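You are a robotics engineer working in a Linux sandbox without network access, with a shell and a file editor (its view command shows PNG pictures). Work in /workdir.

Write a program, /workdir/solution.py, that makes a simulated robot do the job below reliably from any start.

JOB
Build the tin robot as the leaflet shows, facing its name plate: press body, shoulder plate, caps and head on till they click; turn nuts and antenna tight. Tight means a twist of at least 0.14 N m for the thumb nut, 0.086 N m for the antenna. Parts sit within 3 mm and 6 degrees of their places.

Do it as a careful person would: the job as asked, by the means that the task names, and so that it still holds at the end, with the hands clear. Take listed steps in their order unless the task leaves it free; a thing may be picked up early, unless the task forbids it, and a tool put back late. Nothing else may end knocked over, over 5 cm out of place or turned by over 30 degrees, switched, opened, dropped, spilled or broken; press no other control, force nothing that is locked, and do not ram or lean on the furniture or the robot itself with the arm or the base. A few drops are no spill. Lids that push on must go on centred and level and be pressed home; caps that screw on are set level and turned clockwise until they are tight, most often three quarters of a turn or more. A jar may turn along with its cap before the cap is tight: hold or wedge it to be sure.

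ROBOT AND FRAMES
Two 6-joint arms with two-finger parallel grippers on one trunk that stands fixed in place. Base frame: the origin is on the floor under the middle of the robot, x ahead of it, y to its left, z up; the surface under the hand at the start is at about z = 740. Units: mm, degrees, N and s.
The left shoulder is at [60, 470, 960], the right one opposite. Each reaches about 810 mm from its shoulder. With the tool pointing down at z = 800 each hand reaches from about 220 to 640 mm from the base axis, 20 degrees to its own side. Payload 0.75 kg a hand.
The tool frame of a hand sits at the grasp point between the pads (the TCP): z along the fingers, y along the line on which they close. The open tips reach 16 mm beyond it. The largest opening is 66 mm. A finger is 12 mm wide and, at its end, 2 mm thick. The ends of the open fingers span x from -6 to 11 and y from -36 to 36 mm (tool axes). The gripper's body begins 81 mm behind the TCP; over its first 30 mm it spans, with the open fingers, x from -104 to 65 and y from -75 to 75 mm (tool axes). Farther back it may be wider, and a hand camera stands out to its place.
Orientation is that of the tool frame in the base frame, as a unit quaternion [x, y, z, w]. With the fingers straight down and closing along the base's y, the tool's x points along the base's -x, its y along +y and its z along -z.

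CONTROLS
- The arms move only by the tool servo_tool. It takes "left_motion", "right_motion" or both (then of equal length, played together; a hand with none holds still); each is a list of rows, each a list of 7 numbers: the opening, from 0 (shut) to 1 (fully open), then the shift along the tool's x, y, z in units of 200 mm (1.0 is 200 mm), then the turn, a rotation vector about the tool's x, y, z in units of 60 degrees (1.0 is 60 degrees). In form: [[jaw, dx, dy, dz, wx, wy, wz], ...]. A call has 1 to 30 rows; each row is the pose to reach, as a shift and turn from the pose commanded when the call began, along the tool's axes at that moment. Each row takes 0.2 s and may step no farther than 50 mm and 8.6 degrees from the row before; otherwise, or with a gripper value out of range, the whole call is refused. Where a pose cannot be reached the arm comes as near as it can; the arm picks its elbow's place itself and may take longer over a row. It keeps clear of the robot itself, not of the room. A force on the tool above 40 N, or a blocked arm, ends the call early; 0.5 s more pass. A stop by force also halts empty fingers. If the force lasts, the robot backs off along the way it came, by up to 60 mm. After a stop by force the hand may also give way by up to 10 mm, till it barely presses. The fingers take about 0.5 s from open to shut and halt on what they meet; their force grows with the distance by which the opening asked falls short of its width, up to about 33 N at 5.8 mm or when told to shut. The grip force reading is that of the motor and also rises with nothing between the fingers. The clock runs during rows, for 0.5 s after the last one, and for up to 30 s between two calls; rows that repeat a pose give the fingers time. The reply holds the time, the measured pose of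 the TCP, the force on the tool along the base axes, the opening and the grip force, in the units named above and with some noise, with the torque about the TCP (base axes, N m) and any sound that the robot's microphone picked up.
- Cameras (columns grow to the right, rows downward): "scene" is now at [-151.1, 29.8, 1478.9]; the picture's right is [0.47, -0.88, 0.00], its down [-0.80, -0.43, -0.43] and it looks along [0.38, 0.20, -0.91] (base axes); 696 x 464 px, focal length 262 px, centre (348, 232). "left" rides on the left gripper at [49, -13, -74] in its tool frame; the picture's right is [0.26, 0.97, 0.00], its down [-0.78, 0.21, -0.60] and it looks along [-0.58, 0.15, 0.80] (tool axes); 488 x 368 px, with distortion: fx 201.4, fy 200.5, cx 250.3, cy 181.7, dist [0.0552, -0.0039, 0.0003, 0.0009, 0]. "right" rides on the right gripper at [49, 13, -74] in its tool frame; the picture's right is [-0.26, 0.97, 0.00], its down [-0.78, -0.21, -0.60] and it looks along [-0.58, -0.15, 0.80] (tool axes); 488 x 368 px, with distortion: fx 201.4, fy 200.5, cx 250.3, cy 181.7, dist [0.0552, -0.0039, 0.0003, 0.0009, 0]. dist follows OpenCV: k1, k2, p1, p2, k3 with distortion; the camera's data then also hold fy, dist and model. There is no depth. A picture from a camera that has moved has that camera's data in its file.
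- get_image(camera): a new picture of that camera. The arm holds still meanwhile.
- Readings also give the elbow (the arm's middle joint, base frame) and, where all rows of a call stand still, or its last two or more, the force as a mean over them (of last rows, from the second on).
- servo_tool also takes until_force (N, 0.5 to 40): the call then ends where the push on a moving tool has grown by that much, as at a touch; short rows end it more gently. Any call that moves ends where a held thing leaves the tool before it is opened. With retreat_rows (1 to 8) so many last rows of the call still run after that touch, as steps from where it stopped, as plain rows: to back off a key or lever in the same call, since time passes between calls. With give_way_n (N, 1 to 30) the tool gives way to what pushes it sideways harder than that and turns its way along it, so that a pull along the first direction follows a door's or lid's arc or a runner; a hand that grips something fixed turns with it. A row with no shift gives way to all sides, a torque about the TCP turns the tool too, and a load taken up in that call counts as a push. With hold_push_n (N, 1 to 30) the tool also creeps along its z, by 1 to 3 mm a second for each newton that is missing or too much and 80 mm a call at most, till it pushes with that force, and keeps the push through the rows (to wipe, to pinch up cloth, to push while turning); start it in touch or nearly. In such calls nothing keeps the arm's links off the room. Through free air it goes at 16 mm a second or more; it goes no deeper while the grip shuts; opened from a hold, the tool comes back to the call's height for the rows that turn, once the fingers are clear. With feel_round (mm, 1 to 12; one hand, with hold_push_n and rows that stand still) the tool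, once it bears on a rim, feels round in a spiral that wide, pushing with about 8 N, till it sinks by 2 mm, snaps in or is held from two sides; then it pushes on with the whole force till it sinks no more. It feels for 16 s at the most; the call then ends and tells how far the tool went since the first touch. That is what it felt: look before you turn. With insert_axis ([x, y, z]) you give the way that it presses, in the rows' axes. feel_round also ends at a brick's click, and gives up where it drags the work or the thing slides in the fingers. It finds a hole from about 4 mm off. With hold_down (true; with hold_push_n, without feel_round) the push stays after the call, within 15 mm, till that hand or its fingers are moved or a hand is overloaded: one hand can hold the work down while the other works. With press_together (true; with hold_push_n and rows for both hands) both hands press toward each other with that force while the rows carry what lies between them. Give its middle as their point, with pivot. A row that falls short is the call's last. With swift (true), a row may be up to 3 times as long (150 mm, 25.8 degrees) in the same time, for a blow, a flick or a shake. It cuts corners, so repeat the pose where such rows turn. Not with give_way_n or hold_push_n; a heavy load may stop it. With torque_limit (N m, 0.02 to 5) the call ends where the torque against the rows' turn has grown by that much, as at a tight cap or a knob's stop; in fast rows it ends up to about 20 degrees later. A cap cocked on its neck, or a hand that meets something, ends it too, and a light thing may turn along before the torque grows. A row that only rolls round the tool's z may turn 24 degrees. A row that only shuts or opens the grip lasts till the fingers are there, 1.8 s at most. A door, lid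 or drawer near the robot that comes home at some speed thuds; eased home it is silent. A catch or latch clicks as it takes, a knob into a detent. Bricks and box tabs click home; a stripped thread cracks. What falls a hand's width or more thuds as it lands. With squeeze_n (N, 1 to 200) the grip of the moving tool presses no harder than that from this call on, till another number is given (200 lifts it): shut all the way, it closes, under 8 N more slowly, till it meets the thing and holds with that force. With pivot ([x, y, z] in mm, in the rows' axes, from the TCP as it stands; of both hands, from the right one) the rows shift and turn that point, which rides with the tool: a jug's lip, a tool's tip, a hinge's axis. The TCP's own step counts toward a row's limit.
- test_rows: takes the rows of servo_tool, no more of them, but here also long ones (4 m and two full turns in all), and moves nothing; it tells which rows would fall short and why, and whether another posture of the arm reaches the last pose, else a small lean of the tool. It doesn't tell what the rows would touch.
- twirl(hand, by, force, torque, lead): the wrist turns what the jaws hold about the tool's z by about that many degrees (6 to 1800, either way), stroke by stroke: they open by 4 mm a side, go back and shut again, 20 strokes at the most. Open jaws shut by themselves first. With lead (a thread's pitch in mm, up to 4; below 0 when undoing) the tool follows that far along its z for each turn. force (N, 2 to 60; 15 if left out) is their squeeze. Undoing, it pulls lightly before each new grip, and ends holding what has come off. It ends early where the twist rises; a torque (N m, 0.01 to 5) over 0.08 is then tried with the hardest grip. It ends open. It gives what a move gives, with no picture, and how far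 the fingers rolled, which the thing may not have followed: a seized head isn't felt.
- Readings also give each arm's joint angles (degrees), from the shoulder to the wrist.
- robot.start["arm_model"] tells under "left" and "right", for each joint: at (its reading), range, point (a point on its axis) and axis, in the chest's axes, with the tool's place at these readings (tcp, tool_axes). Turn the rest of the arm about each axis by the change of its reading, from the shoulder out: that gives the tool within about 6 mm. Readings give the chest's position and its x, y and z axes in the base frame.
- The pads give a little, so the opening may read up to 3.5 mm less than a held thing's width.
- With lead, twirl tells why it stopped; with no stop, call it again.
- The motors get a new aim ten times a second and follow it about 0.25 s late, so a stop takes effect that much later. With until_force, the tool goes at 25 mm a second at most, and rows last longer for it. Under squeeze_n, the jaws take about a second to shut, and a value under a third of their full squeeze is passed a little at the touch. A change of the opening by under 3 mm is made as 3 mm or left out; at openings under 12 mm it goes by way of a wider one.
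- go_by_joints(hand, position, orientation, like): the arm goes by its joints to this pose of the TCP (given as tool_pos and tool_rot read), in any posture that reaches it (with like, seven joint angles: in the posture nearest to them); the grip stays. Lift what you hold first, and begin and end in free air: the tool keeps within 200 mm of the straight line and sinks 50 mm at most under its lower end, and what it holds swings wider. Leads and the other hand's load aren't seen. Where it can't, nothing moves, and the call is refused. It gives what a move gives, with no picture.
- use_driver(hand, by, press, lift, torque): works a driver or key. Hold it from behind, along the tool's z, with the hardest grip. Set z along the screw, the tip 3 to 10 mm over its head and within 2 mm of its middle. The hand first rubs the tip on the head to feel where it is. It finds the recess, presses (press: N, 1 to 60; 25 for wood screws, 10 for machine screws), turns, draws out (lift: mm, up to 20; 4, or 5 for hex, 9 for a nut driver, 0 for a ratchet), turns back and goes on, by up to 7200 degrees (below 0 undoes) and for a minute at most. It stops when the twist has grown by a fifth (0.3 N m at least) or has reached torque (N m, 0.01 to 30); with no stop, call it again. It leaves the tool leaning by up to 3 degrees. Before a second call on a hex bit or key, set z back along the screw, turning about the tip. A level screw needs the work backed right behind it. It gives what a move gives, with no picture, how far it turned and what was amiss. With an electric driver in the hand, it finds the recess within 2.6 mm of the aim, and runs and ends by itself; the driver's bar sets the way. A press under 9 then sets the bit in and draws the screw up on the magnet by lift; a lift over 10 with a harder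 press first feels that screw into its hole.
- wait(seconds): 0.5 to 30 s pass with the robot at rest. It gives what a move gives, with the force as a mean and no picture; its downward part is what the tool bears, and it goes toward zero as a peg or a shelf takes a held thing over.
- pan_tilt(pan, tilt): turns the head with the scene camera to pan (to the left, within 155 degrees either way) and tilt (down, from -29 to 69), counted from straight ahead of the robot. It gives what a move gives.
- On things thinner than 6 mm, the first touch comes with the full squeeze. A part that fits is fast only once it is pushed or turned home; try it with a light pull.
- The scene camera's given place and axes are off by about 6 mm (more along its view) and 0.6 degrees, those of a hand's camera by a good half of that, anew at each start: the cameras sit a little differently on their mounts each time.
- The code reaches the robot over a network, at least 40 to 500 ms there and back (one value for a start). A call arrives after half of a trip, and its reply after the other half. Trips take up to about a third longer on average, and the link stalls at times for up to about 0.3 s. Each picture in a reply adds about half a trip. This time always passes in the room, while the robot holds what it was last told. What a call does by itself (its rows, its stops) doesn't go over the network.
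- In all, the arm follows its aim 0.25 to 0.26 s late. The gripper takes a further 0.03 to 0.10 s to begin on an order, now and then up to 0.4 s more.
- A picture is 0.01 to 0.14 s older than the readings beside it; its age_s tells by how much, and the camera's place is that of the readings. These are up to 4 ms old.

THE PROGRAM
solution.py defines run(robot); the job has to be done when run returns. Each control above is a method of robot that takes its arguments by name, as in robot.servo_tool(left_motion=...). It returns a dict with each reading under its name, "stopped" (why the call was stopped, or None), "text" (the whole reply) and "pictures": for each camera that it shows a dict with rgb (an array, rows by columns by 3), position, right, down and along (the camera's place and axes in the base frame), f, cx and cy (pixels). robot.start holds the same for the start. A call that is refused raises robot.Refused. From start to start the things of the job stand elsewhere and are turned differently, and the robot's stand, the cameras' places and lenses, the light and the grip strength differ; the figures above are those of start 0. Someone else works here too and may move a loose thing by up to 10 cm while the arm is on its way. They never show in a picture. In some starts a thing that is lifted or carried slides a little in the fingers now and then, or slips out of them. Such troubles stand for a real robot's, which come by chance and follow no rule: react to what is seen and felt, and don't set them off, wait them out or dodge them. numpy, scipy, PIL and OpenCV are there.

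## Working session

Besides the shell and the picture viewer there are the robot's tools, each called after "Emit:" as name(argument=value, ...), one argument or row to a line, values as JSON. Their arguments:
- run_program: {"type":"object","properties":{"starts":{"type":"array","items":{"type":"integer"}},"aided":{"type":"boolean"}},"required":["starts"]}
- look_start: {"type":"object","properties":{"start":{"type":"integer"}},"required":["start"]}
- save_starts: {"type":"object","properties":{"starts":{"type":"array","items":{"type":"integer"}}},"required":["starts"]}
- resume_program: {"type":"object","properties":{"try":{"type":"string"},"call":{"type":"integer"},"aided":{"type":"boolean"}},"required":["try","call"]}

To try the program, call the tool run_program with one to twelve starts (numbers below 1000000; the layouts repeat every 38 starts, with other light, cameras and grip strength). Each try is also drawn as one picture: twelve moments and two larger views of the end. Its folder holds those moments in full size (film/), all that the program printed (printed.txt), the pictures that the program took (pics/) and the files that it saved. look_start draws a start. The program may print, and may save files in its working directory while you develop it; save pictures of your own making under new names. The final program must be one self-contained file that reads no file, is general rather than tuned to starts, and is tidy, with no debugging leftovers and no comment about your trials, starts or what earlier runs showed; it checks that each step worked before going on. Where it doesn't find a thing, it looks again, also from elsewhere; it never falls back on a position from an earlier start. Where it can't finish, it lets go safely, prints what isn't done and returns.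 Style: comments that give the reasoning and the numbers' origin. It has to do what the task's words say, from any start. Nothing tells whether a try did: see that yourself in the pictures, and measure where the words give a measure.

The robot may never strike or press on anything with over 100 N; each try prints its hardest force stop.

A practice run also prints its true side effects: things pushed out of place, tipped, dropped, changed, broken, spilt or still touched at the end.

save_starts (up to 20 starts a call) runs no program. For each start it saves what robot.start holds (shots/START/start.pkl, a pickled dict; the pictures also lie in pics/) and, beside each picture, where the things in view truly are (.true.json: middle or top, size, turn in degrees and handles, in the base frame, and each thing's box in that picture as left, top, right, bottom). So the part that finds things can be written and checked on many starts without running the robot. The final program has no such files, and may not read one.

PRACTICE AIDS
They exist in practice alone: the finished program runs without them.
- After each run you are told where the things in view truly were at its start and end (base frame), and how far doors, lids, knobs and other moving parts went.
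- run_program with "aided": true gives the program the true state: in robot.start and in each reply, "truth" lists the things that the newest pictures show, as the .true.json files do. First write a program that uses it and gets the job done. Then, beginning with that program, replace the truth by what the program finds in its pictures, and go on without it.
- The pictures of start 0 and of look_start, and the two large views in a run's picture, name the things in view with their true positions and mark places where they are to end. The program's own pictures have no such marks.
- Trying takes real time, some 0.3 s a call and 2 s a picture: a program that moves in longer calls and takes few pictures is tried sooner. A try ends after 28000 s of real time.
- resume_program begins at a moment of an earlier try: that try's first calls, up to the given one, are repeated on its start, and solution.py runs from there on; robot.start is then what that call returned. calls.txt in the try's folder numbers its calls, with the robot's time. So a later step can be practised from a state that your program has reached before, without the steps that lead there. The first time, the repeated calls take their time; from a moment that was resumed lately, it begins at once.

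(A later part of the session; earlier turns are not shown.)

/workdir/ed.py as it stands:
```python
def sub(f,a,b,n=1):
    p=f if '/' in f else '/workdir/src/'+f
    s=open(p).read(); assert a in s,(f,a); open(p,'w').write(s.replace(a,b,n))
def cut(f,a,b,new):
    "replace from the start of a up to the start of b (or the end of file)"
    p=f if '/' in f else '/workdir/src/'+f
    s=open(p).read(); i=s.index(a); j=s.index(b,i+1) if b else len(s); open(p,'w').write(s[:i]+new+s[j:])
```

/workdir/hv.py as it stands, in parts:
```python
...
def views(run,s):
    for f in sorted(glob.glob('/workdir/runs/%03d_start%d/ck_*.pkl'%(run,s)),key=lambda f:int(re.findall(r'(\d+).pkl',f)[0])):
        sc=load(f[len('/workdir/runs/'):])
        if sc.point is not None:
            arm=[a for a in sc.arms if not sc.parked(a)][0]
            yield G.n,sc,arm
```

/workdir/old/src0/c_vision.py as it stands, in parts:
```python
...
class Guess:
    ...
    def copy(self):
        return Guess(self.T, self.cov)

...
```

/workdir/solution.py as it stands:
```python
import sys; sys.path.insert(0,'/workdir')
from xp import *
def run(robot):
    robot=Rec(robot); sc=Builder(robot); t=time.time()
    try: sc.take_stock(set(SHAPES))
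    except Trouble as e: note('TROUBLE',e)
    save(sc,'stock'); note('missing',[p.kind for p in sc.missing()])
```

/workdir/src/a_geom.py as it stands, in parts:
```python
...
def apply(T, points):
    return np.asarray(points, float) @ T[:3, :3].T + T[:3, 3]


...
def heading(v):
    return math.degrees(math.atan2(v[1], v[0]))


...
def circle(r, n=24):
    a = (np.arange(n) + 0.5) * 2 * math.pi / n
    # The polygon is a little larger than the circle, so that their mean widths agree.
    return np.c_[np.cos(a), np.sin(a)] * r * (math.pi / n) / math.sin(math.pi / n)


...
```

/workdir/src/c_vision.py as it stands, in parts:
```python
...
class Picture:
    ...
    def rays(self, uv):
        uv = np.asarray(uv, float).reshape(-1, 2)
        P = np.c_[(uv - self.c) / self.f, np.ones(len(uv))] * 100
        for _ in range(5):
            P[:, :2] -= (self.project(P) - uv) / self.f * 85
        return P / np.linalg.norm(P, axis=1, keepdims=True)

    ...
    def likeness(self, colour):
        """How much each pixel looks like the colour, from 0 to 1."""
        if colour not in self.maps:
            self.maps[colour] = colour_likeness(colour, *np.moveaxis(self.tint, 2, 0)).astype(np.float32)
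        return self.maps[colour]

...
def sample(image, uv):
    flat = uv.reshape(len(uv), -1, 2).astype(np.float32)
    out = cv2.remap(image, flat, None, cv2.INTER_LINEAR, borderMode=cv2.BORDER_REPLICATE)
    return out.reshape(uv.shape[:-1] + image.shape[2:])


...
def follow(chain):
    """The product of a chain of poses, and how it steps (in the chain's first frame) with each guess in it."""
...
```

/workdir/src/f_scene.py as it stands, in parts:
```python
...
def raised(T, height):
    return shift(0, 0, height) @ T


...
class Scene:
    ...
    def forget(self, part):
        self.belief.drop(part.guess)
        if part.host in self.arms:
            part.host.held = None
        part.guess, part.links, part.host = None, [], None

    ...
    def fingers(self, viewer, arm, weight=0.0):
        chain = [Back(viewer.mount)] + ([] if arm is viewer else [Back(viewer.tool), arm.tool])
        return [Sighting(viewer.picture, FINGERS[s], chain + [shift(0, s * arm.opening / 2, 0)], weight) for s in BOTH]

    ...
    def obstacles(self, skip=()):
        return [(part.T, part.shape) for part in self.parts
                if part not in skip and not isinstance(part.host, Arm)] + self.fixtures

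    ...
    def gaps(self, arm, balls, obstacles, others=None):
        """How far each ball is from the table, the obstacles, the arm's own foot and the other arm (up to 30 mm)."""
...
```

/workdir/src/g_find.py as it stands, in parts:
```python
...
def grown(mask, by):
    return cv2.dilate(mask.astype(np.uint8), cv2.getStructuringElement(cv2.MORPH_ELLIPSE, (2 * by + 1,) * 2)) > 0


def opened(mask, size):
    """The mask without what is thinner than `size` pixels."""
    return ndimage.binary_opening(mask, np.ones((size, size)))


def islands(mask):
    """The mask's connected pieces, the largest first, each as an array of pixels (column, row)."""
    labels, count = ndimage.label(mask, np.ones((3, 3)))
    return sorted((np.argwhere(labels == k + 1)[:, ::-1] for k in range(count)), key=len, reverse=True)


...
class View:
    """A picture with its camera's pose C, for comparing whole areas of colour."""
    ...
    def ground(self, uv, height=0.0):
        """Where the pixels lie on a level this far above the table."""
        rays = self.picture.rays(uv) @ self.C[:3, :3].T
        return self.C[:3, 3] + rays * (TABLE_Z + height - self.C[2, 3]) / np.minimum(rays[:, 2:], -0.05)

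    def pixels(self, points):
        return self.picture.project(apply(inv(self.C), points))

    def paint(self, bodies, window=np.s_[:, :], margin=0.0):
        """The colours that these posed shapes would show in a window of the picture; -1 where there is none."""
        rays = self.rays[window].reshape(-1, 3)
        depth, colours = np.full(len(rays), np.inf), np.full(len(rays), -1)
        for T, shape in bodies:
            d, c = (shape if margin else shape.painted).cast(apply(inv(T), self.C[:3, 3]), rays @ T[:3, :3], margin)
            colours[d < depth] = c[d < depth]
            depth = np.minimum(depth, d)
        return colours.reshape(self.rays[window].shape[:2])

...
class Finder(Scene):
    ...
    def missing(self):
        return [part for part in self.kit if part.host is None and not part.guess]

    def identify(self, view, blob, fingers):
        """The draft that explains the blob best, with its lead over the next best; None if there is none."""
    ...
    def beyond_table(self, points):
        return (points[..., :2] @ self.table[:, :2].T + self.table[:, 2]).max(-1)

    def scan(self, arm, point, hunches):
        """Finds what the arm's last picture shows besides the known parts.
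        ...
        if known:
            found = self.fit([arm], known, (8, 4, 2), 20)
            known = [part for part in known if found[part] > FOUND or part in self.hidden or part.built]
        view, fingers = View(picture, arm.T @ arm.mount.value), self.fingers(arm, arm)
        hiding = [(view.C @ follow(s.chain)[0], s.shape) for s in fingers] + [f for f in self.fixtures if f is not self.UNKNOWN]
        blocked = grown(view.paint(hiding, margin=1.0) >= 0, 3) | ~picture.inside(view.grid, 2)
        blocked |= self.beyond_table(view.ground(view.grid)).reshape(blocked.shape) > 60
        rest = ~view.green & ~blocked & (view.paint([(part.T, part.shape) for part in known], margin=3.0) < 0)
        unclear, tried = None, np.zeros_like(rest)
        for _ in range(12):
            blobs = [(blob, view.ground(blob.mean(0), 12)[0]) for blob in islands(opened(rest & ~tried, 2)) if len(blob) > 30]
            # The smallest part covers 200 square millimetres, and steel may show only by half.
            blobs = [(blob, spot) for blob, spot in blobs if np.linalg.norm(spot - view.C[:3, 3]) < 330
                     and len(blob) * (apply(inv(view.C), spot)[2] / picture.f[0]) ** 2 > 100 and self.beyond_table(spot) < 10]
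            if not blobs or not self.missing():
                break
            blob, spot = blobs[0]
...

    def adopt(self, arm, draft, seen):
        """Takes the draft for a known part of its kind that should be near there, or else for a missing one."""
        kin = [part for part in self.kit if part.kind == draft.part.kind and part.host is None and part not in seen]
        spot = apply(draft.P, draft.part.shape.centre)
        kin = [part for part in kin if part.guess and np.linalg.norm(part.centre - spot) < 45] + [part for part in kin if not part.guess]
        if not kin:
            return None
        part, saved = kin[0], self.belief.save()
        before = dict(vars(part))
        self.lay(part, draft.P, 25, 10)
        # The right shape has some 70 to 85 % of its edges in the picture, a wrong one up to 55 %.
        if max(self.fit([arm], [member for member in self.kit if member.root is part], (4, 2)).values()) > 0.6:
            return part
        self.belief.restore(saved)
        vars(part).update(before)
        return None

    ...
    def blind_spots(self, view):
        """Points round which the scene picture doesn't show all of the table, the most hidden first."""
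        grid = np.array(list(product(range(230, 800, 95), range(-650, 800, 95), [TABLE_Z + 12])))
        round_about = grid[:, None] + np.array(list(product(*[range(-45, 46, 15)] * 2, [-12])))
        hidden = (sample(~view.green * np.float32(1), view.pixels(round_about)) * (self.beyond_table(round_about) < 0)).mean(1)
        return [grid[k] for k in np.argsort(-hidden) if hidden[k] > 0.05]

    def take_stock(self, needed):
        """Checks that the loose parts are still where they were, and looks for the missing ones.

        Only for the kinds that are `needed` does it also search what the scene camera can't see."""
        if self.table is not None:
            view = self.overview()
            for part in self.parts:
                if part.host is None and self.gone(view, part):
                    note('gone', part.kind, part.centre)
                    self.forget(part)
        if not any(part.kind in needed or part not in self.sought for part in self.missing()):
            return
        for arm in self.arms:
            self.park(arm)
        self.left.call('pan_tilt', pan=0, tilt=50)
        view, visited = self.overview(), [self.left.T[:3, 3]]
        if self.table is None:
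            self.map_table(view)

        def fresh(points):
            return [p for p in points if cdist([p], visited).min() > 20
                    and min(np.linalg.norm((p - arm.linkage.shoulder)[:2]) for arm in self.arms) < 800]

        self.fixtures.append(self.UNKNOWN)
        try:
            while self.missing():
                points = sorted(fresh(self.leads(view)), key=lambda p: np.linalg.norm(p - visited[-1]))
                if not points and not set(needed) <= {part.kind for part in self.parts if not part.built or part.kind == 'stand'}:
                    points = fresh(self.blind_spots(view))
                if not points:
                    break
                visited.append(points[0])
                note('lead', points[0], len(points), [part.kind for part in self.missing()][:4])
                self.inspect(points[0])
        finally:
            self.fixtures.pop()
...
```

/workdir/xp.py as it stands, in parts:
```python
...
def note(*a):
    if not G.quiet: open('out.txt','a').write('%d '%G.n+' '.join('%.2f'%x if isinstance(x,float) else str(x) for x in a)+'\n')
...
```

Emit:
run_program(
  starts=[1,2,17,25],
  aided=true,
)

```text
start 1: the program ran to its end; ended at 421 s after 181 calls; force stops 0; side effects: none; picture: runs/050_start1/film.png
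truly, at the start (base frame, mm): robot stand middle [489.0, 116.0, 790.0], turned -177.0 degrees; robot foot middle [393.0, 305.0, 748.0], turned -141.0 degrees; robot leg middle [586.0, 477.0, 763.0], turned -105.0 degrees; robot foot middle [474.0, 220.0, 748.0], turned 0.0 degrees; robot leg middle [605.0, 87.0, 763.0], turned 138.0 degrees; hip plate middle [367.0, 602.0, 745.0], turned 95.0 degrees; spring motor middle [568.0, 559.0, 757.0], turned -65.0 degrees; chest panel middle [642.0, 342.0, 761.0], turned -81.0 degrees; winding key middle [654.0, 269.0, 763.0], turned -81.0 degrees; robot arm middle [515.0, -204.0, 748.0], turned 7.0 degrees; robot arm middle [432.0, -275.0, 748.0], turned -129.0 degrees; neck ring middle [302.0, 112.0, 745.0], turned -15.0 degrees; crown disc middle [695.0, -225.0, 745.0], turned -131.0 degrees; thumb nut middle [359.0, 518.0, 747.0], turned 39.0 degrees; thumb nut middle [635.0, 161.0, 747.0], turned 78.0 degrees; robot body middle [392.0, 399.0, 768.0], turned 173.0 degrees
truly, at the end (base frame, mm): robot stand middle [489.0, 116.0, 790.0], turned -177.0 degrees; robot foot middle [393.0, 305.0, 748.0], turned -141.0 degrees; robot leg middle [586.0, 477.0, 763.0], turned -105.0 degrees; robot foot middle [474.0, 220.0, 748.0], turned 0.0 degrees; robot leg middle [605.0, 87.0, 763.0], turned 138.0 degrees; hip plate middle [367.0, 602.0, 745.0], turned 95.0 degrees; spring motor middle [568.0, 559.0, 757.0], turned -65.0 degrees; chest panel middle [642.0, 342.0, 761.0], turned -81.0 degrees; winding key middle [654.0, 269.0, 763.0], turned -81.0 degrees; robot arm middle [515.0, -204.0, 748.0], turned 7.0 degrees; robot arm middle [432.0, -275.0, 748.0], turned -129.0 degrees; neck ring middle [302.0, 112.0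, 745.0], turned -15.0 degrees; crown disc middle [695.0, -225.0, 745.0], turned -131.0 degrees; thumb nut middle [359.0, 518.0, 747.0], turned 39.0 degrees; thumb nut middle [635.0, 161.0, 747.0], turned 78.0 degrees; robot body middle [392.0, 399.0, 768.0], turned 173.0 degrees

start 2: the program ran to its end; ended at 358 s after 184 calls; force stops 0; side effects: none; picture: runs/050_start2/film.png
truly, at the start (base frame, mm): robot stand middle [475.0, 29.0, 790.0], turned -95.0 degrees; robot foot middle [521.0, 264.0, 748.0], turned -156.0 degrees; robot leg middle [671.0, 47.0, 763.0], turned -9.0 degrees; robot foot middle [592.0, 347.0, 748.0], turned -48.0 degrees; robot leg middle [516.0, 180.0, 763.0], turned -92.0 degrees; hip plate middle [430.0, 351.0, 745.0], turned -161.0 degrees; spring motor middle [699.0, 303.0, 757.0], turned 168.0 degrees; chest panel middle [604.0, 251.0, 761.0], turned -82.0 degrees; winding key middle [615.0, 177.0, 763.0], turned -82.0 degrees; robot arm middle [568.0, -372.0, 748.0], turned 58.0 degrees; robot arm middle [396.0, -356.0, 748.0], turned -167.0 degrees; neck ring middle [363.0, 76.0, 745.0], turned -170.0 degrees; crown disc middle [485.0, -180.0, 745.0], turned -145.0 degrees; thumb nut middle [605.0, -55.0, 747.0], turned -95.0 degrees; thumb nut middle [333.0, 11.0, 747.0], turned -154.0 degrees; robot body middle [598.0, 529.0, 768.0], turned 73.0 degrees
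truly, at the end (base frame, mm): robot stand middle [475.0, 29.0, 790.0], turned -95.0 degrees; robot foot middle [521.0, 264.0, 748.0], turned -156.0 degrees; robot leg middle [671.0, 47.0, 763.0], turned -9.0 degrees; robot foot middle [592.0, 347.0, 748.0], turned -48.0 degrees; robot leg middle [516.0, 180.0, 763.0], turned -92.0 degrees; hip plate middle [430.0, 351.0, 745.0], turned -161.0 degrees; spring motor middle [699.0, 303.0, 757.0], turned 168.0 degrees; chest panel middle [604.0, 251.0, 761.0], turned -82.0 degrees; winding key middle [615.0, 177.0, 763.0], turned -82.0 degrees; robot arm middle [568.0, -372.0, 748.0], turned 58.0 degrees; robot arm middle [396.0, -356.0, 748.0], turned -167.0 degrees; neck ring middle [363.0, 76.0, 745.0], turned -170.0 degrees; crown disc middle [485.0, -180.0, 745.0], turned -145.0 degrees; thumb nut middle [605.0, -55.0, 747.0], turned -95.0 degrees; thumb nut middle [333.0, 11.0, 747.0], turned -154.0 degrees; robot body middle [598.0, 529.0, 768.0], turned 73.0 degrees

start 17: the program ran to its end; ended at 139 s after 77 calls; force stops 0; side effects: none; picture: runs/050_start17/film.png
truly, at the start (base frame, mm): robot stand middle [414.0, 0.0, 790.0], turned 157.0 degrees; robot foot middle [386.0, 345.0, 748.0], turned -143.0 degrees; robot leg middle [200.0, 277.0, 763.0], turned -170.0 degrees; robot foot middle [393.0, 477.0, 748.0], turned 23.0 degrees; robot leg middle [395.0, 141.0, 763.0], turned 83.0 degrees; hip plate middle [265.0, 349.0, 745.0], turned 100.0 degrees; spring motor middle [327.0, 198.0, 757.0], turned 157.0 degrees; chest panel middle [496.0, 370.0, 761.0], turned -88.0 degrees; winding key middle [499.0, 296.0, 763.0], turned -88.0 degrees; robot arm middle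 [318.0, -293.0, 748.0], turned -16.0 degrees; robot arm middle [413.0, -238.0, 748.0], turned 169.0 degrees; neck ring middle [278.0, 112.0, 745.0], turned -173.0 degrees; crown disc middle [251.0, -72.0, 745.0], turned -42.0 degrees; thumb nut middle [327.0, -105.0, 747.0], turned 130.0 degrees; thumb nut middle [442.0, 158.0, 747.0], turned -129.0 degrees; robot body middle [587.0, 360.0, 768.0], turned -96.0 degrees
truly, at the end (base frame, mm): robot stand middle [414.0, 0.0, 790.0], turned 157.0 degrees; robot foot middle [386.0, 345.0, 748.0], turned -143.0 degrees; robot leg middle [200.0, 277.0, 763.0], turned -170.0 degrees; robot foot middle [393.0, 477.0, 748.0], turned 23.0 degrees; robot leg middle [395.0, 141.0, 763.0], turned 83.0 degrees; hip plate middle [265.0, 349.0, 745.0], turned 100.0 degrees; spring motor middle [327.0, 198.0, 757.0], turned 157.0 degrees; winding key middle [499.0, 296.0, 763.0], turned -88.0 degrees; robot arm middle [318.0, -293.0, 748.0], turned -16.0 degrees; robot arm middle [413.0, -238.0, 748.0], turned 169.0 degrees; neck ring middle [278.0, 112.0, 745.0], turned -173.0 degrees; crown disc middle [251.0, -72.0, 745.0], turned -42.0 degrees; thumb nut middle [327.0, -105.0, 747.0], turned 130.0 degrees; thumb nut middle [442.0, 158.0, 747.0], turned -129.0 degrees; robot body middle [587.0, 360.0, 768.0], turned -96.0 degrees; shoulder plate middle [323.0, -432.0, 758.0], turned -115.0 degrees

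start 25: the program ran to its end; ended at 302 s after 169 calls; force stops 0; side effects: none; picture: runs/050_start25/film.png
truly, at the start (base frame, mm): robot stand middle [414.0, -50.0, 790.0], turned -90.0 degrees; robot foot middle [597.0, 232.0, 748.0], turned 99.0 degrees; robot leg middle [301.0, 195.0, 763.0], turned 65.0 degrees; robot foot middle [253.0, -86.0, 748.0], turned -35.0 degrees; robot leg middle [528.0, -100.0, 763.0], turned 54.0 degrees; hip plate middle [303.0, 80.0, 745.0], turned 95.0 degrees; spring motor middle [218.0, 347.0, 757.0], turned -78.0 degrees; chest panel middle [491.0, 260.0, 761.0], turned -85.0 degrees; winding key middle [498.0, 186.0, 763.0], turned -85.0 degrees; robot arm middle [537.0, -279.0, 748.0], turned -2.0 degrees; robot arm middle [362.0, -575.0, 748.0], turned 33.0 degrees; neck ring middle [324.0, -88.0, 745.0], turned 65.0 degrees; crown disc middle [435.0, -282.0, 745.0], turned 175.0 degrees; thumb nut middle [421.0, 149.0, 747.0], turned -126.0 degrees; thumb nut middle [493.0, -175.0, 747.0], turned -146.0 degrees; robot body middle [400.0, 297.0, 768.0], turned -177.0 degrees
truly, at the end (base frame, mm): robot stand middle [414.0, -50.0, 790.0], turned -90.0 degrees; robot foot middle [597.0, 232.0, 748.0], turned 99.0 degrees; robot leg middle [301.0, 195.0, 763.0], turned 65.0 degrees; robot foot middle [253.0, -86.0, 748.0], turned -35.0 degrees; robot leg middle [528.0, -100.0, 763.0], turned 54.0 degrees; hip plate middle [303.0, 80.0, 745.0], turned 95.0 degrees; spring motor middle [218.0, 347.0, 757.0], turned -78.0 degrees; chest panel middle [491.0, 260.0, 761.0], turned -85.0 degrees; winding key middle [498.0, 186.0, 763.0], turned -85.0 degrees; robot arm middle [537.0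, -279.0, 748.0], turned -2.0 degrees; robot arm middle [362.0, -575.0, 748.0], turned 33.0 degrees; neck ring middle [324.0, -88.0, 745.0], turned 65.0 degrees; crown disc middle [435.0, -282.0, 745.0], turned 175.0 degrees; thumb nut middle [421.0, 149.0, 747.0], turned -126.0 degrees; thumb nut middle [493.0, -175.0, 747.0], turned -146.0 degrees; robot body middle [400.0, 297.0, 768.0], turned -177.0 degrees
```

```bash
cd /workdir; for s in 1 2 17 25; do echo == $s; grep -E 'lead|found|hunch|missing|TROUBLE|>>|REF' runs/050_start$s/out.txt | awk '{if($2=="lead"){gsub(/[\[\]]/," "); printf "L%d(%d,%d) ",$1,$3,$4} else if($2=="found"){gsub(/[\[\]]/," "); printf "%s(%d,%d,%d) ",$3,$4,$5,$NF} else print}'; tail -2 runs/050_start$s/out.txt; done
```

```text
== 1
L6(403,406) foot(398,304,-139) leg(584,484,-14) body(395,402,173) nut(359,520,2) L14(357,590) hip(366,604,95) L16(573,563) motor(567,564,-64) L18(645,303) nut(639,167,2) L26(475,216) foot(478,224,0) L28(487,113) cap(550,-4,-1) leg(610,91,3) L41(301,106) ring(307,114,-2) L43(438,-81) shoulder(441,-73,58) L45(398,-200) arm(440,-273,-128) cap(400,-194,0) antenna(590,-185,104) L48(522,-208) arm(519,-201,6) crown(703,-222,0) L50(645,-88) head(625,-70,-168) L52(515,110) L66(705,300) rack(647,309,-80) L70(705,205) L72(515,205) L85(420,110) L98(705,395) L100(325,585) L102(610,300) L104(610,110) L106(420,490) L108(420,300) L110(515,-80) L112(705,110) L114(705,-80) L116(610,585) L118(420,585) L120(610,-80) L122(325,395) L124(420,-175) L127(515,-270) L129(610,395) L132(515,-175) L135(610,205) L138(420,205) L151(420,-270) L154(705,-270) L156(515,15) L158(705,15) L160(610,490) L163(325,490) L165(515,395) L167(610,-175) L170(705,-175) L172(325,110) L175(325,680) L177(420,15) L179(515,585) 181 missing ['stand']
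181 CHECKPOINT stock real 419
181 missing ['stand']
== 2
L6(410,328) hip(427,348,17) foot(517,257,-156) foot(591,340,-47) L8(530,171) leg(516,179,0) L10(509,218) L12(595,192) rack(611,212,-81) L14(600,121) L16(657,32) nut(606,-54,-1) L20(586,-75) crown(486,-181,1) L22(566,-146) cap(611,-254,-2) antenna(582,-143,26) cap(673,-133,0) L25(573,-174) L27(651,-153) L29(593,-273) L31(552,-381) arm(565,-373,57) L33(526,-376) L35(386,-369) arm(393,-359,-166) L37(348,-208) shoulder(357,-196,26) L39(466,-207) L41(490,-106) head(479,-94,-64) L43(458,13) ring(359,75,2) L51(322,-4) nut(329,10,0) L53(308,-255) L55(416,301) L58(560,301) motor(696,303,168) L60(674,269) L62(599,517) body(595,529,72) L66(566,462) L68(610,490) L70(515,15) L80(420,15) L90(349,50) L92(705,15) L96(515,-80) L98(705,110) L100(610,585) L102(610,300) L104(420,-175) L107(325,-175) L109(705,205) L112(705,-80) L114(325,-270) L117(705,-175) L119(705,300) L122(515,300) L124(420,-365) L127(515,-175) L129(420,395) L132(705,585) L134(420,-80) L136(515,490) L138(610,-365) L141(515,-650) L143(705,490) L146(610,-175) L149(515,110) L160(420,110) L170(610,395) L173(610,-650) L176(610,-80) L178(705,-650) L180(420,-270) L182(420,-650) 184 missing ['stand', 'leg']
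184 CHECKPOINT stock real 367
184 missing ['stand', 'leg']
== 17
L6(392,458) foot(393,342,-140) foot(389,473,21) L10(405,432) L12(401,304) L14(496,313) rack(495,326,-87) nut(439,155,2) L16(605,352) 29   hunch body [549.6  361.29 767.92]
L29(524,151) antenna(527,149,-173) L31(422,129) leg(391,138,0) L33(333,185) motor(324,196,156) L35(274,95) ring(274,110,3) L37(408,-14) nut(322,-107,0) cap(445,-120,0) L47(445,-141) head(546,-296,-160) L50(411,-255) arm(409,-241,173) L52(407,-298) L54(315,-306) arm(314,-296,-16) L56(319,-447) shoulder(318,-436,65) L60(249,-85) crown(248,-74,-1) L62(263,329) hip(263,346,100) L65(272,290) L67(705,110) L69(705,-80) L71(705,15) L73(705,205) L75(420,15) stand(410,-2,157) 77 missing ['leg', 'cap']
77 CHECKPOINT stock real 146
77 missing ['leg', 'cap']
== 25
L6(236,345) motor(217,344,-74) L8(316,193) leg(300,193,0) nut(422,155,0) antenna(424,61,-11) L10(418,131) L12(439,264) foot(600,233,99) rack(496,188,-88) L25(412,296) rack(491,208,-84) L38(298,72) hip(306,69,94) stand(416,-62,-90) ring(325,-99,0) L40(256,-92) foot(256,-94,-35) L43(318,-222) shoulder(320,-226,152) cap(380,-375,1) L45(435,-286) crown(437,-292,0) arm(539,-288,-2) cap(478,-507,0) L47(494,-180) nut(495,-186,0) L49(548,-107) leg(531,-111,-1) L53(529,-400) head(504,-396,-101) L55(368,-581) arm(360,-584,32) L57(705,15) L59(705,-80) L61(705,-175) L63(705,-270) L65(420,-80) L67(515,205) L70(230,-80) L73(420,15) L75(570,239) L78(610,-80) L80(705,-365) L83(610,15) L85(610,-175) L87(610,-270) L89(230,-650) L91(325,-270) L93(230,-175) L95(705,110) L98(325,-175) L101(515,300) L104(325,110) L106(515,-365) L109(230,-270) L111(610,205) L114(230,15) L116(230,-460) L116(230,-555) L116(230,-365) L119(325,15) L121(420,-270) L123(230,110) L126(230,300) L128(515,-460) L131(610,-365) L133(515,-270)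 L135(515,-80) L137(325,-80) L139(230,395) L139(230,205) L142(515,110) L144(325,300) L146(610,110) L148(420,395) L150(420,110) L152(325,-555) L155(610,-460) L157(420,-650) L159(420,-555) L161(515,-175) L163(420,-365) L165(515,15) L167(515,-555) 169 missing ['body']
169 CHECKPOINT stock real 313
169 missing ['body']
```

```bash
cd /workdir && awk '$1>=28 && $1<=40' runs/050_start1/out.txt | grep -v CHECK | cut -c1-190; awk '$1>=25 && $1<=37' runs/050_start25/out.txt | grep -v CHECK | cut -c1-190; cat > t2.py <<'E'
from hv import *
ims=[]
for s,a,b in ((1,28,41),(25,25,38),(17,16,30)):
    row=[]
    for n,sc,arm in views(50,s):
        if a<n<=b:
            pic=arm.picture; v=View(pic,arm.T@arm.mount.value); im=pic.rgb[:,:,::-1].astype(np.uint8).copy()
            hiding=[(v.C @ follow(x.chain)[0], x.shape) for x in sc.fingers(arm,arm)]+[f for f in sc.fixtures if f is not sc.UNKNOWN]
            m=grown(v.paint(hiding,margin=1.)>=0,3); im[grown(m,1)&~m]=(255,0,255); m=~v.green; im[grown(m,1)&~m]=(0,255,255)
            cv2.circle(im,tuple(int(x) for x in v.pixels(sc.point)),5,(0,0,255),2); row.append(cv2.resize(cv2.rotate(im,cv2.ROTATE_180),(320,241),interpolation=cv2.INTER_AREA))
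    ims.append(np.hstack((row+[row[0]*0]*6)[:6]))
cv2.imwrite('v/a.png',np.vstack(ims))
E
python t2.py
```

```text
28     fit l nut 0.85/19 jump 0.6
28     blob 2276 [477. 225.] foot z+ 0 g2281 q0.89 l295 | foot z+ -179 g2120 q0.83 l-295 | foot z+ -154 g1603 q0.65 l-700
28     fit l foot 0.83/120 jump 0.3
28   found foot [478.24 224.44 748.46] [-0.  0.  1.] 0.82
28 lead [487.92 113.63 752.  ] 12 ['stand', 'leg', 'rack', 'shoulder']
30     fit l foot 0.83/144 nut 0.00/0 jump 0.9
30     blob 367 [632.  88.] leg z+ -1 g353 q0.47 l99
30     fit l leg 0.27/28 jump 0.2
30     blob 283 [547.  -1.] cap z+ 0 g249 q0.89 l19 | nut z+ 0 g235 q0.82 l-19
30     fit l cap 0.86/15 jump 0.1
30   found cap [550.96  -4.43 747.84] [0. 0. 1.] -1.01
32     fit l body 0.81/81 foot 0.71/138 foot 0.72/95 cap 0.86/28 jump 0.8
34     fit l cap 0.64/14 jump 0.9
34     blob 763 [631.  65.] leg z+ 1 g919 q0.54 l99
34     fit l leg 0.72/63 jump 0.3
34   found leg [610.43  91.72 763.26] [-0.  0.  1.] 3.31
34     blob 64 [529.  50.] 
36     fit l foot 0.84/175 leg 0.78/38 cap 0.00/0 nut 0.82/21 jump 0.6
36     blob 11718 [469. 130.] stand z+ 119 g6667 q0.33 l7 | stand z+ -58 g6573 q0.32 l-7 | stand z+ 44 g7037 q0.35 l-652
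36     fit l stand 0.15/220 jump 0.4
38     fit l foot 0.73/87 nut 0.85/45 jump 0.4
25     fit l rack 0.44/131 key 0.39/37 panel 0.39/38 nut 0.42/22 jump 6.5
25 lead [412.25 296.52 752.  ] 15 ['stand', 'foot', 'leg', 'hip']
27     fit l rack 0.72/65 key 0.47/12 panel 0.42/41 foot 0.76/69 antenna 0.00/0 nut 0.00/0 jump 1.1
27     blob 10830 [406. 293.] body y+ 2 g11569 q0.93 l0 | body y+ -177 g11567 q0.93 l0 | body y+ 92 g10280 q0.77 l-1232
27     fit l body 0.85/70 jump 0.5
29     fit l rack 0.62/135 key 0.14/79 panel 0.27/25 jump 1.8
31     fit l panel 0.66/29 leg 0.00/0 jump 1.0
31     blob 6907 [398. 293.] body y+ -177 g7553 q0.87 l0 | body y+ 2 g7553 q0.87 l0 | body y+ -86 g7134 q0.79 l-346
31     fit l body 0.79/127 jump 2.6
31     blob 1572 [483. 264.] rack z+ -84 g1547 q0.70 l113 | rack z+ 95 g1410 q0.63 l-113 | rack z+ -116 g1048 q0.33 l-1082
31     fit l key 0.45/15 panel 0.58/32 rack 0.62/57 jump 0.6
31   found rack [491.95 208.74 753.3 ] [0. 0. 1.] -84.93
31     blob 401 [482. 301.] cap z+ 0 g111 q0.36 l0 | nut z+ 1 g127 q0.40 l0
33     fit l panel 0.49/35 leg 0.73/75 antenna 0.27/2 nut 0.72/6 jump 1.1
35     fit l panel 0.53/46 leg 0.70/66 jump 2.1
```

View /workdir/v/a.png

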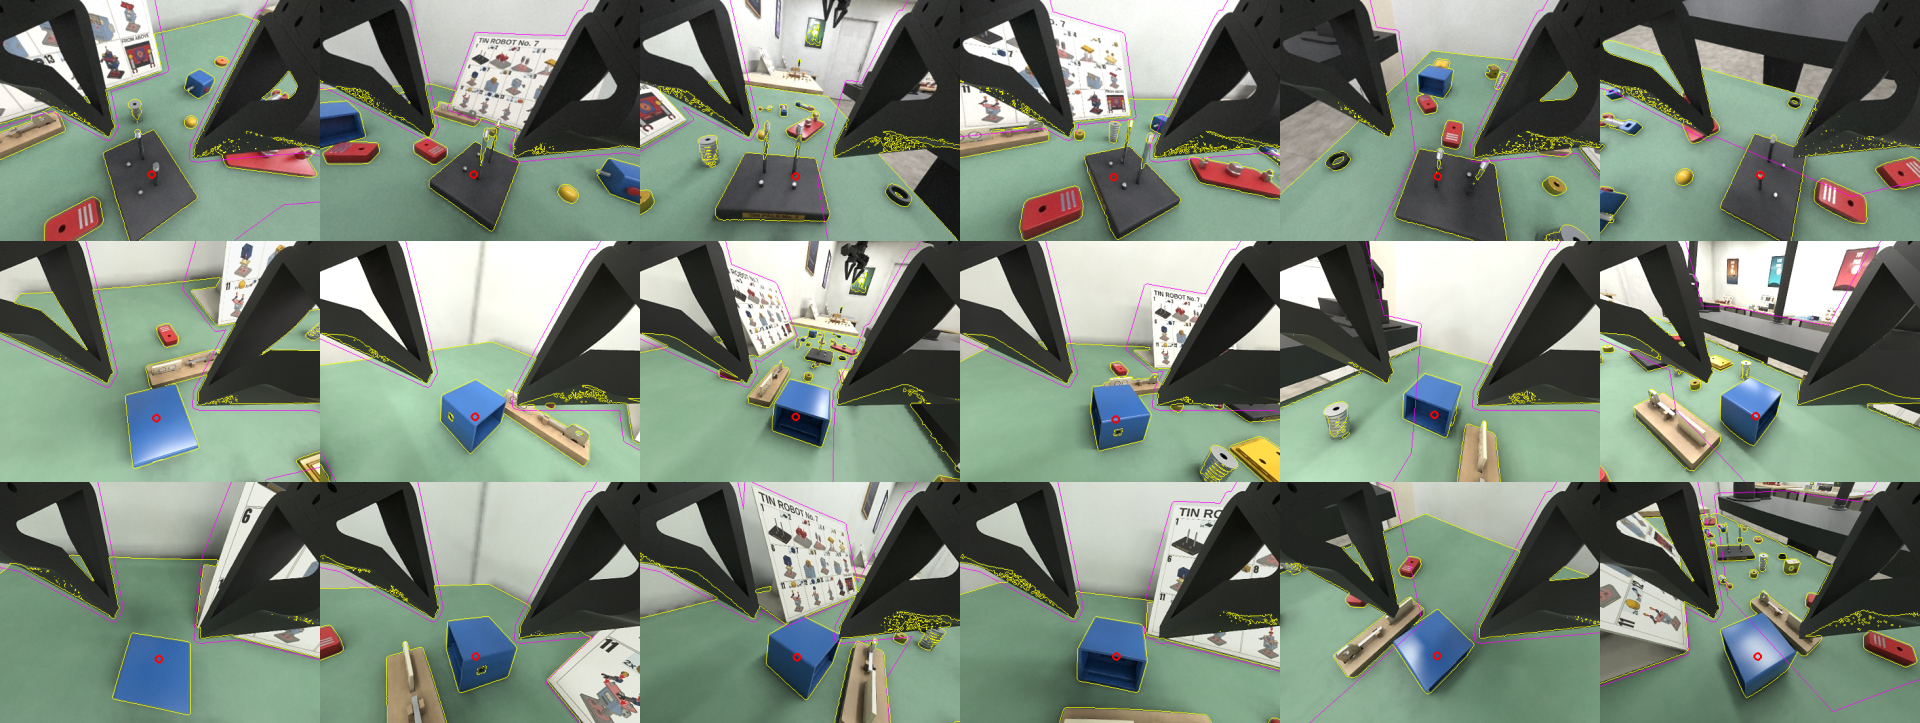

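```bash
cd /workdir && python - <<'E'
from ed import *
sub('g_find.py',"        depth, colours = np.full(len(rays), np.inf), np.full(len(rays), -1)\n","        depth, colours = (TABLE_Z - 10 - self.C[2, 3]) / np.minimum(rays[:, 2], -1e-6), np.full(len(rays), -1)\n")
cut('g_find.py',"        unclear, tried = None","    def adopt",'''        tried = []

        def blobs(mask):
            for blob in islands(opened(mask, 2)):
                spot = view.ground(blob.mean(0), 12)[0]
                # The smallest part covers 200 square millimetres, and steel may show only by half.
                if (len(blob) > 30 and len(blob) * (apply(inv(view.C), spot)[2] / picture.f[0]) ** 2 > 100
                        and np.linalg.norm(spot - view.C[:3, 3]) < 330 and self.beyond_table(spot) < 10):
                    yield blob, spot, np.linalg.norm(view.ground(blob, 12) - point, axis=1).min() < 35

        # Things that overlap in the picture are told apart by their colours.
        for colour in (None, BLUE, RED, YELLOW, WOOD, BLACK, None):
            for blob, spot, wanted in blobs(rest if colour is None else rest & (picture.likeness(colour) > 0.5)):
                if not self.missing() or any(np.linalg.norm(spot - other) < 8 for other in tried):
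                    continue
                tried.append(spot)
                draft = self.identify(view, blob, fingers)
                # A piece of a large part can look like a small one, so a small one has to be seen whole.
                if (not draft or draft.lead <= self.SURE and not wanted
                        or grown(blocked, 1)[draft.colours >= 0].mean() > 0.2 * (draft.part.shape.radius > 45)):
                    continue
                part = self.adopt(arm, draft, known)
                if part and draft.lead > self.SURE:
                    known += [member for member in self.kit if member.root is part]
                    rest &= ~grown(draft.colours >= 0, 3)
                    note('  found', part.kind, part.centre, part.T[2, :3], heading(part.T[:3, 0]))
                elif part:
                    hunches.append((draft.lead, part, part.T))
                    self.forget(part)
        return next((spot for _, spot, wanted in blobs(rest) if wanted and self.missing()), None)

''')
sub('g_find.py',"if max(self.fit([arm], [member for member in self.kit if member.root is part], (4, 2)).values()) > 0.6:","if self.fit([arm], [member for member in self.kit if member.root is part], (4, 2))[part] > 0.6:")
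cut('g_find.py',"        grid = np.array(list(product(range(230","    def take_stock",'''        grid = np.array(list(product(range(220, 800, 95), range(-650, 800, 95), [TABLE_Z + 12])))
        round_about = (grid[:, None] + np.array(list(product(*[range(-45, 46, 15)] * 2, [-12])))).reshape(-1, 3)
        free = self.beyond_table(round_about) < 0
        for T, shape in self.obstacles():
            if shape is not self.UNKNOWN[1]:
                free &= shape.gaps(apply(inv(T), raised(np.eye(4), 5)[:3, 3] + round_about), np.zeros(len(free))) > 12
        hidden = (sample(~view.green * np.float32(1), view.pixels(round_about)) * free).reshape(len(grid), -1).mean(1)
        return [grid[k] for k in np.argsort(-hidden) if hidden[k] > 0.03]

''')
sub('g_find.py',"raised(np.eye(4), 5)[:3, 3] + round_about","round_about + 5 * Z")
sub('g_find.py',"Only for the kinds that are `needed` does it also search what the scene camera can't see.","Only for the parts that are `needed` does it also search what the scene camera can't see.")
sub('g_find.py',"if not any(part.kind in needed or part not in self.sought for part in self.missing()):","if not any(part in needed or part not in self.sought for part in self.missing()):")
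sub('g_find.py',"if not points and not set(needed) <= {part.kind for part in self.parts if not part.built or part.kind == 'stand'}:","if not points and any(part in needed for part in self.missing()):")
sub('./solution.py',"set(SHAPES)","sc.kit")
E
cat > t2.py <<'E'
from hv import *
import xp
def pr(*a): print('   ',*['%.2f'%x if isinstance(x,float) else x for x in a])
dev.note=xp.note=pr
dev.note_fit=lambda sc,v,vs,parts,found,seen,jump: len(parts)<4 and pr('  fit',*['%s %.2f/%d'%(p.kind,found[p],seen[p]) for p in parts],jump)
for s,a,b in eval(sys.argv[1]):
    for n,sc,arm in views(int(sys.argv[2]),s):
        if a<n<=b:
            t=time.time(); print(s,n,sc.point.round()); h=[]; r=sc.scan(arm,sc.point,h); print('  ->',r,[(round(x[0]),x[1].kind,x[2][:2,3].round()) for x in h],'%.1f'%(time.time()-t))
E
python t2.py "((1,28,33),(25,25,31),(17,16,22),(2,16,19))" 50 | cut -c1-170
```

```text
1 30 [488. 114. 752.]
      fit foot 0.83/144 nut 0.00/0 0.91
        blob 14015 [479. 125.] stand z+ -176 g15123 q0.82 l380 | stand z+ 3 g14938 q0.81 l-380 | stand z+ 133 g9917 q0.51 l-3354
      fit stand 0.76/217 0.66
      found stand [493.63 121.41 791.27] [-0. -0.  1.] -176.71
        blob 3352 [420. -75.] shoulder z+ 57 g4766 q0.60 l1646 | shoulder z+ 103 g2764 q0.39 l-1646 | shoulder z+ 28 g3002 q0.41 l-1824
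        blob 367 [632.  88.] leg z+ -1 g353 q0.47 l99
      fit leg 0.31/34 0.12
        blob 283 [547.  -1.] cap z+ 0 g249 q0.89 l19 | nut z+ 0 g235 q0.82 l-19
      fit cap 0.86/15 0.09
      found cap [550.57  -3.71 747.84] [0. 0. 1.] -1.19
  -> None [] 0.9
1 32 [479. 125. 752.]
        blob 10209 [469. 112.] stand z+ 153 g6270 q0.38 l33 | stand z+ -26 g6207 q0.38 l-33 | stand z+ 117 g6174 q0.33 l-168
      fit stand 0.15/279 0.33
  -> [468.72 112.06 752.  ] [] 0.8
25 27 [412. 297. 752.]
        blob 10830 [406. 293.] body y+ 2 g11569 q0.93 l0 | body y+ -177 g11567 q0.93 l0 | body y+ 92 g10280 q0.77 l-1232
      fit body 0.85/70 0.49
        blob 963 [322. 118.] motor z+ -112 g581 q0.39 l17 | motor z+ 1 g624 q0.40 l-17 | motor z+ 63 g548 q0.35 l-26
        blob 597 [485. 280.] motor z+ 11 g434 q0.36 l12 | motor z+ -164 g450 q0.36 l-12 | motor z+ -134 g479 q0.37 l-25
  -> [405.96 292.73 752.  ] [(0, 'body', array([399., 330.]))] 1.0
25 29 [406. 293. 752.]
      fit rack 0.62/135 key 0.14/79 panel 0.27/25 1.82
        blob 7626 [412. 301.] body y+ 2 g8652 q0.95 l5 | body y+ -177 g8654 q0.95 l-5 | body y+ 91 g8130 q0.95 l-242
      fit body 0.81/132 1.27
        blob 225 [487. 274.] cap z+ 0 g128 q0.45 l16 | nut z+ 1 g136 q0.46 l-16
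  -> [411.51 301.1  752.  ] [(6, 'body', array([399., 330.]))] 0.7
25 31 [412. 301. 752.]
      fit panel 0.66/29 leg 0.00/0 0.98
        blob 6907 [398. 293.] body y+ -177 g7553 q0.87 l0 | body y+ 2 g7553 q0.87 l0 | body y+ -86 g7134 q0.79 l-346
      fit body 0.79/127 2.56
        blob 1572 [483. 264.] rack z+ -84 g1547 q0.70 l113 | rack z+ 95 g1410 q0.63 l-113 | rack z+ -116 g1048 q0.33 l-1082
      fit key 0.45/15 panel 0.58/32 rack 0.62/57 0.60
      found rack [491.95 208.74 753.3 ] [0. 0. 1.] -84.93
        blob 247 [484. 299.] cap z+ 0 g116 q0.37 l1 | nut z+ 0 g132 q0.41 l-1
  -> [398.15 292.71 752.  ] [(0, 'body', array([399., 262.]))] 1.0
17 18 [606. 353. 752.]
        blob 11270 [585. 356.] body y+ -96 g14093 q0.99 l0 | body y+ 83 g14093 q0.99 l0 | body y+ -6 g12754 q0.82 l-1132
      fit body 0.85/69 0.06
  -> [585.04 356.03 752.  ] [(0, 'body', array([621., 352.]))] 0.5
17 20 [585. 356. 752.]
      fit rack 0.85/142 panel 0.83/43 0.65
        blob 9021 [594. 361.] body y+ 83 g10808 q0.95 l0 | body y+ -96 g10839 q0.96 l0 | body y+ 169 g10190 q0.90 l-420
      fit body 0.82/140 1.75
        blob 1188 [405. 463.] foot z+ 22 g1049 q0.67 l122 | foot z+ -157 g1053 q0.68 l-122 | foot z+ 53 g681 q0.48 l-332
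  -> [594.09 360.96 752.  ] [(0, 'body', array([550., 361.]))] 0.8
17 22 [594. 361. 752.]
        blob 8882 [590. 351.] body y+ -95 g10886 q0.96 l128 | body y+ 84 g10751 q0.95 l-128 | body y+ -10 g9873 q0.80 l-867
      fit body 0.82/133 0.77
      found body [585.22 356.94 767.98] [-0.  1. -0.] -96.28
  -> None [] 0.6
2 18 [658.  32. 752.]
        blob 2637 [632. 156.] leg z+ 3 g1167 q0.53 l1252 | motor z+ 62 g715 q0.23 l-1252 | motor z+ 98 g1056 q0.31 l-1263
        blob 579 [605. -51.] nut z+ 0 g486 q0.74 l15 | cap z+ 1 g463 q0.72 l-15
      fit nut 0.84/37 0.13
      found nut [606.84 -54.78 747.2 ] [ 0. -0.  1.] -1.78
        blob 302 [ 586. -143.] antenna y+ 27 g286 q0.39 l194 | antenna y+ -152 g30 q0.04 l-194
      fit antenna 0.54/52 0.06
        blob 262 [679.  44.] antenna y+ -96 g282 q0.62 l32 | antenna y+ -123 g228 q0.60 l-32 | antenna y+ 56 g338 q0.79 l-57
  -> [679.5   44.06 752.  ] [] 0.7
```

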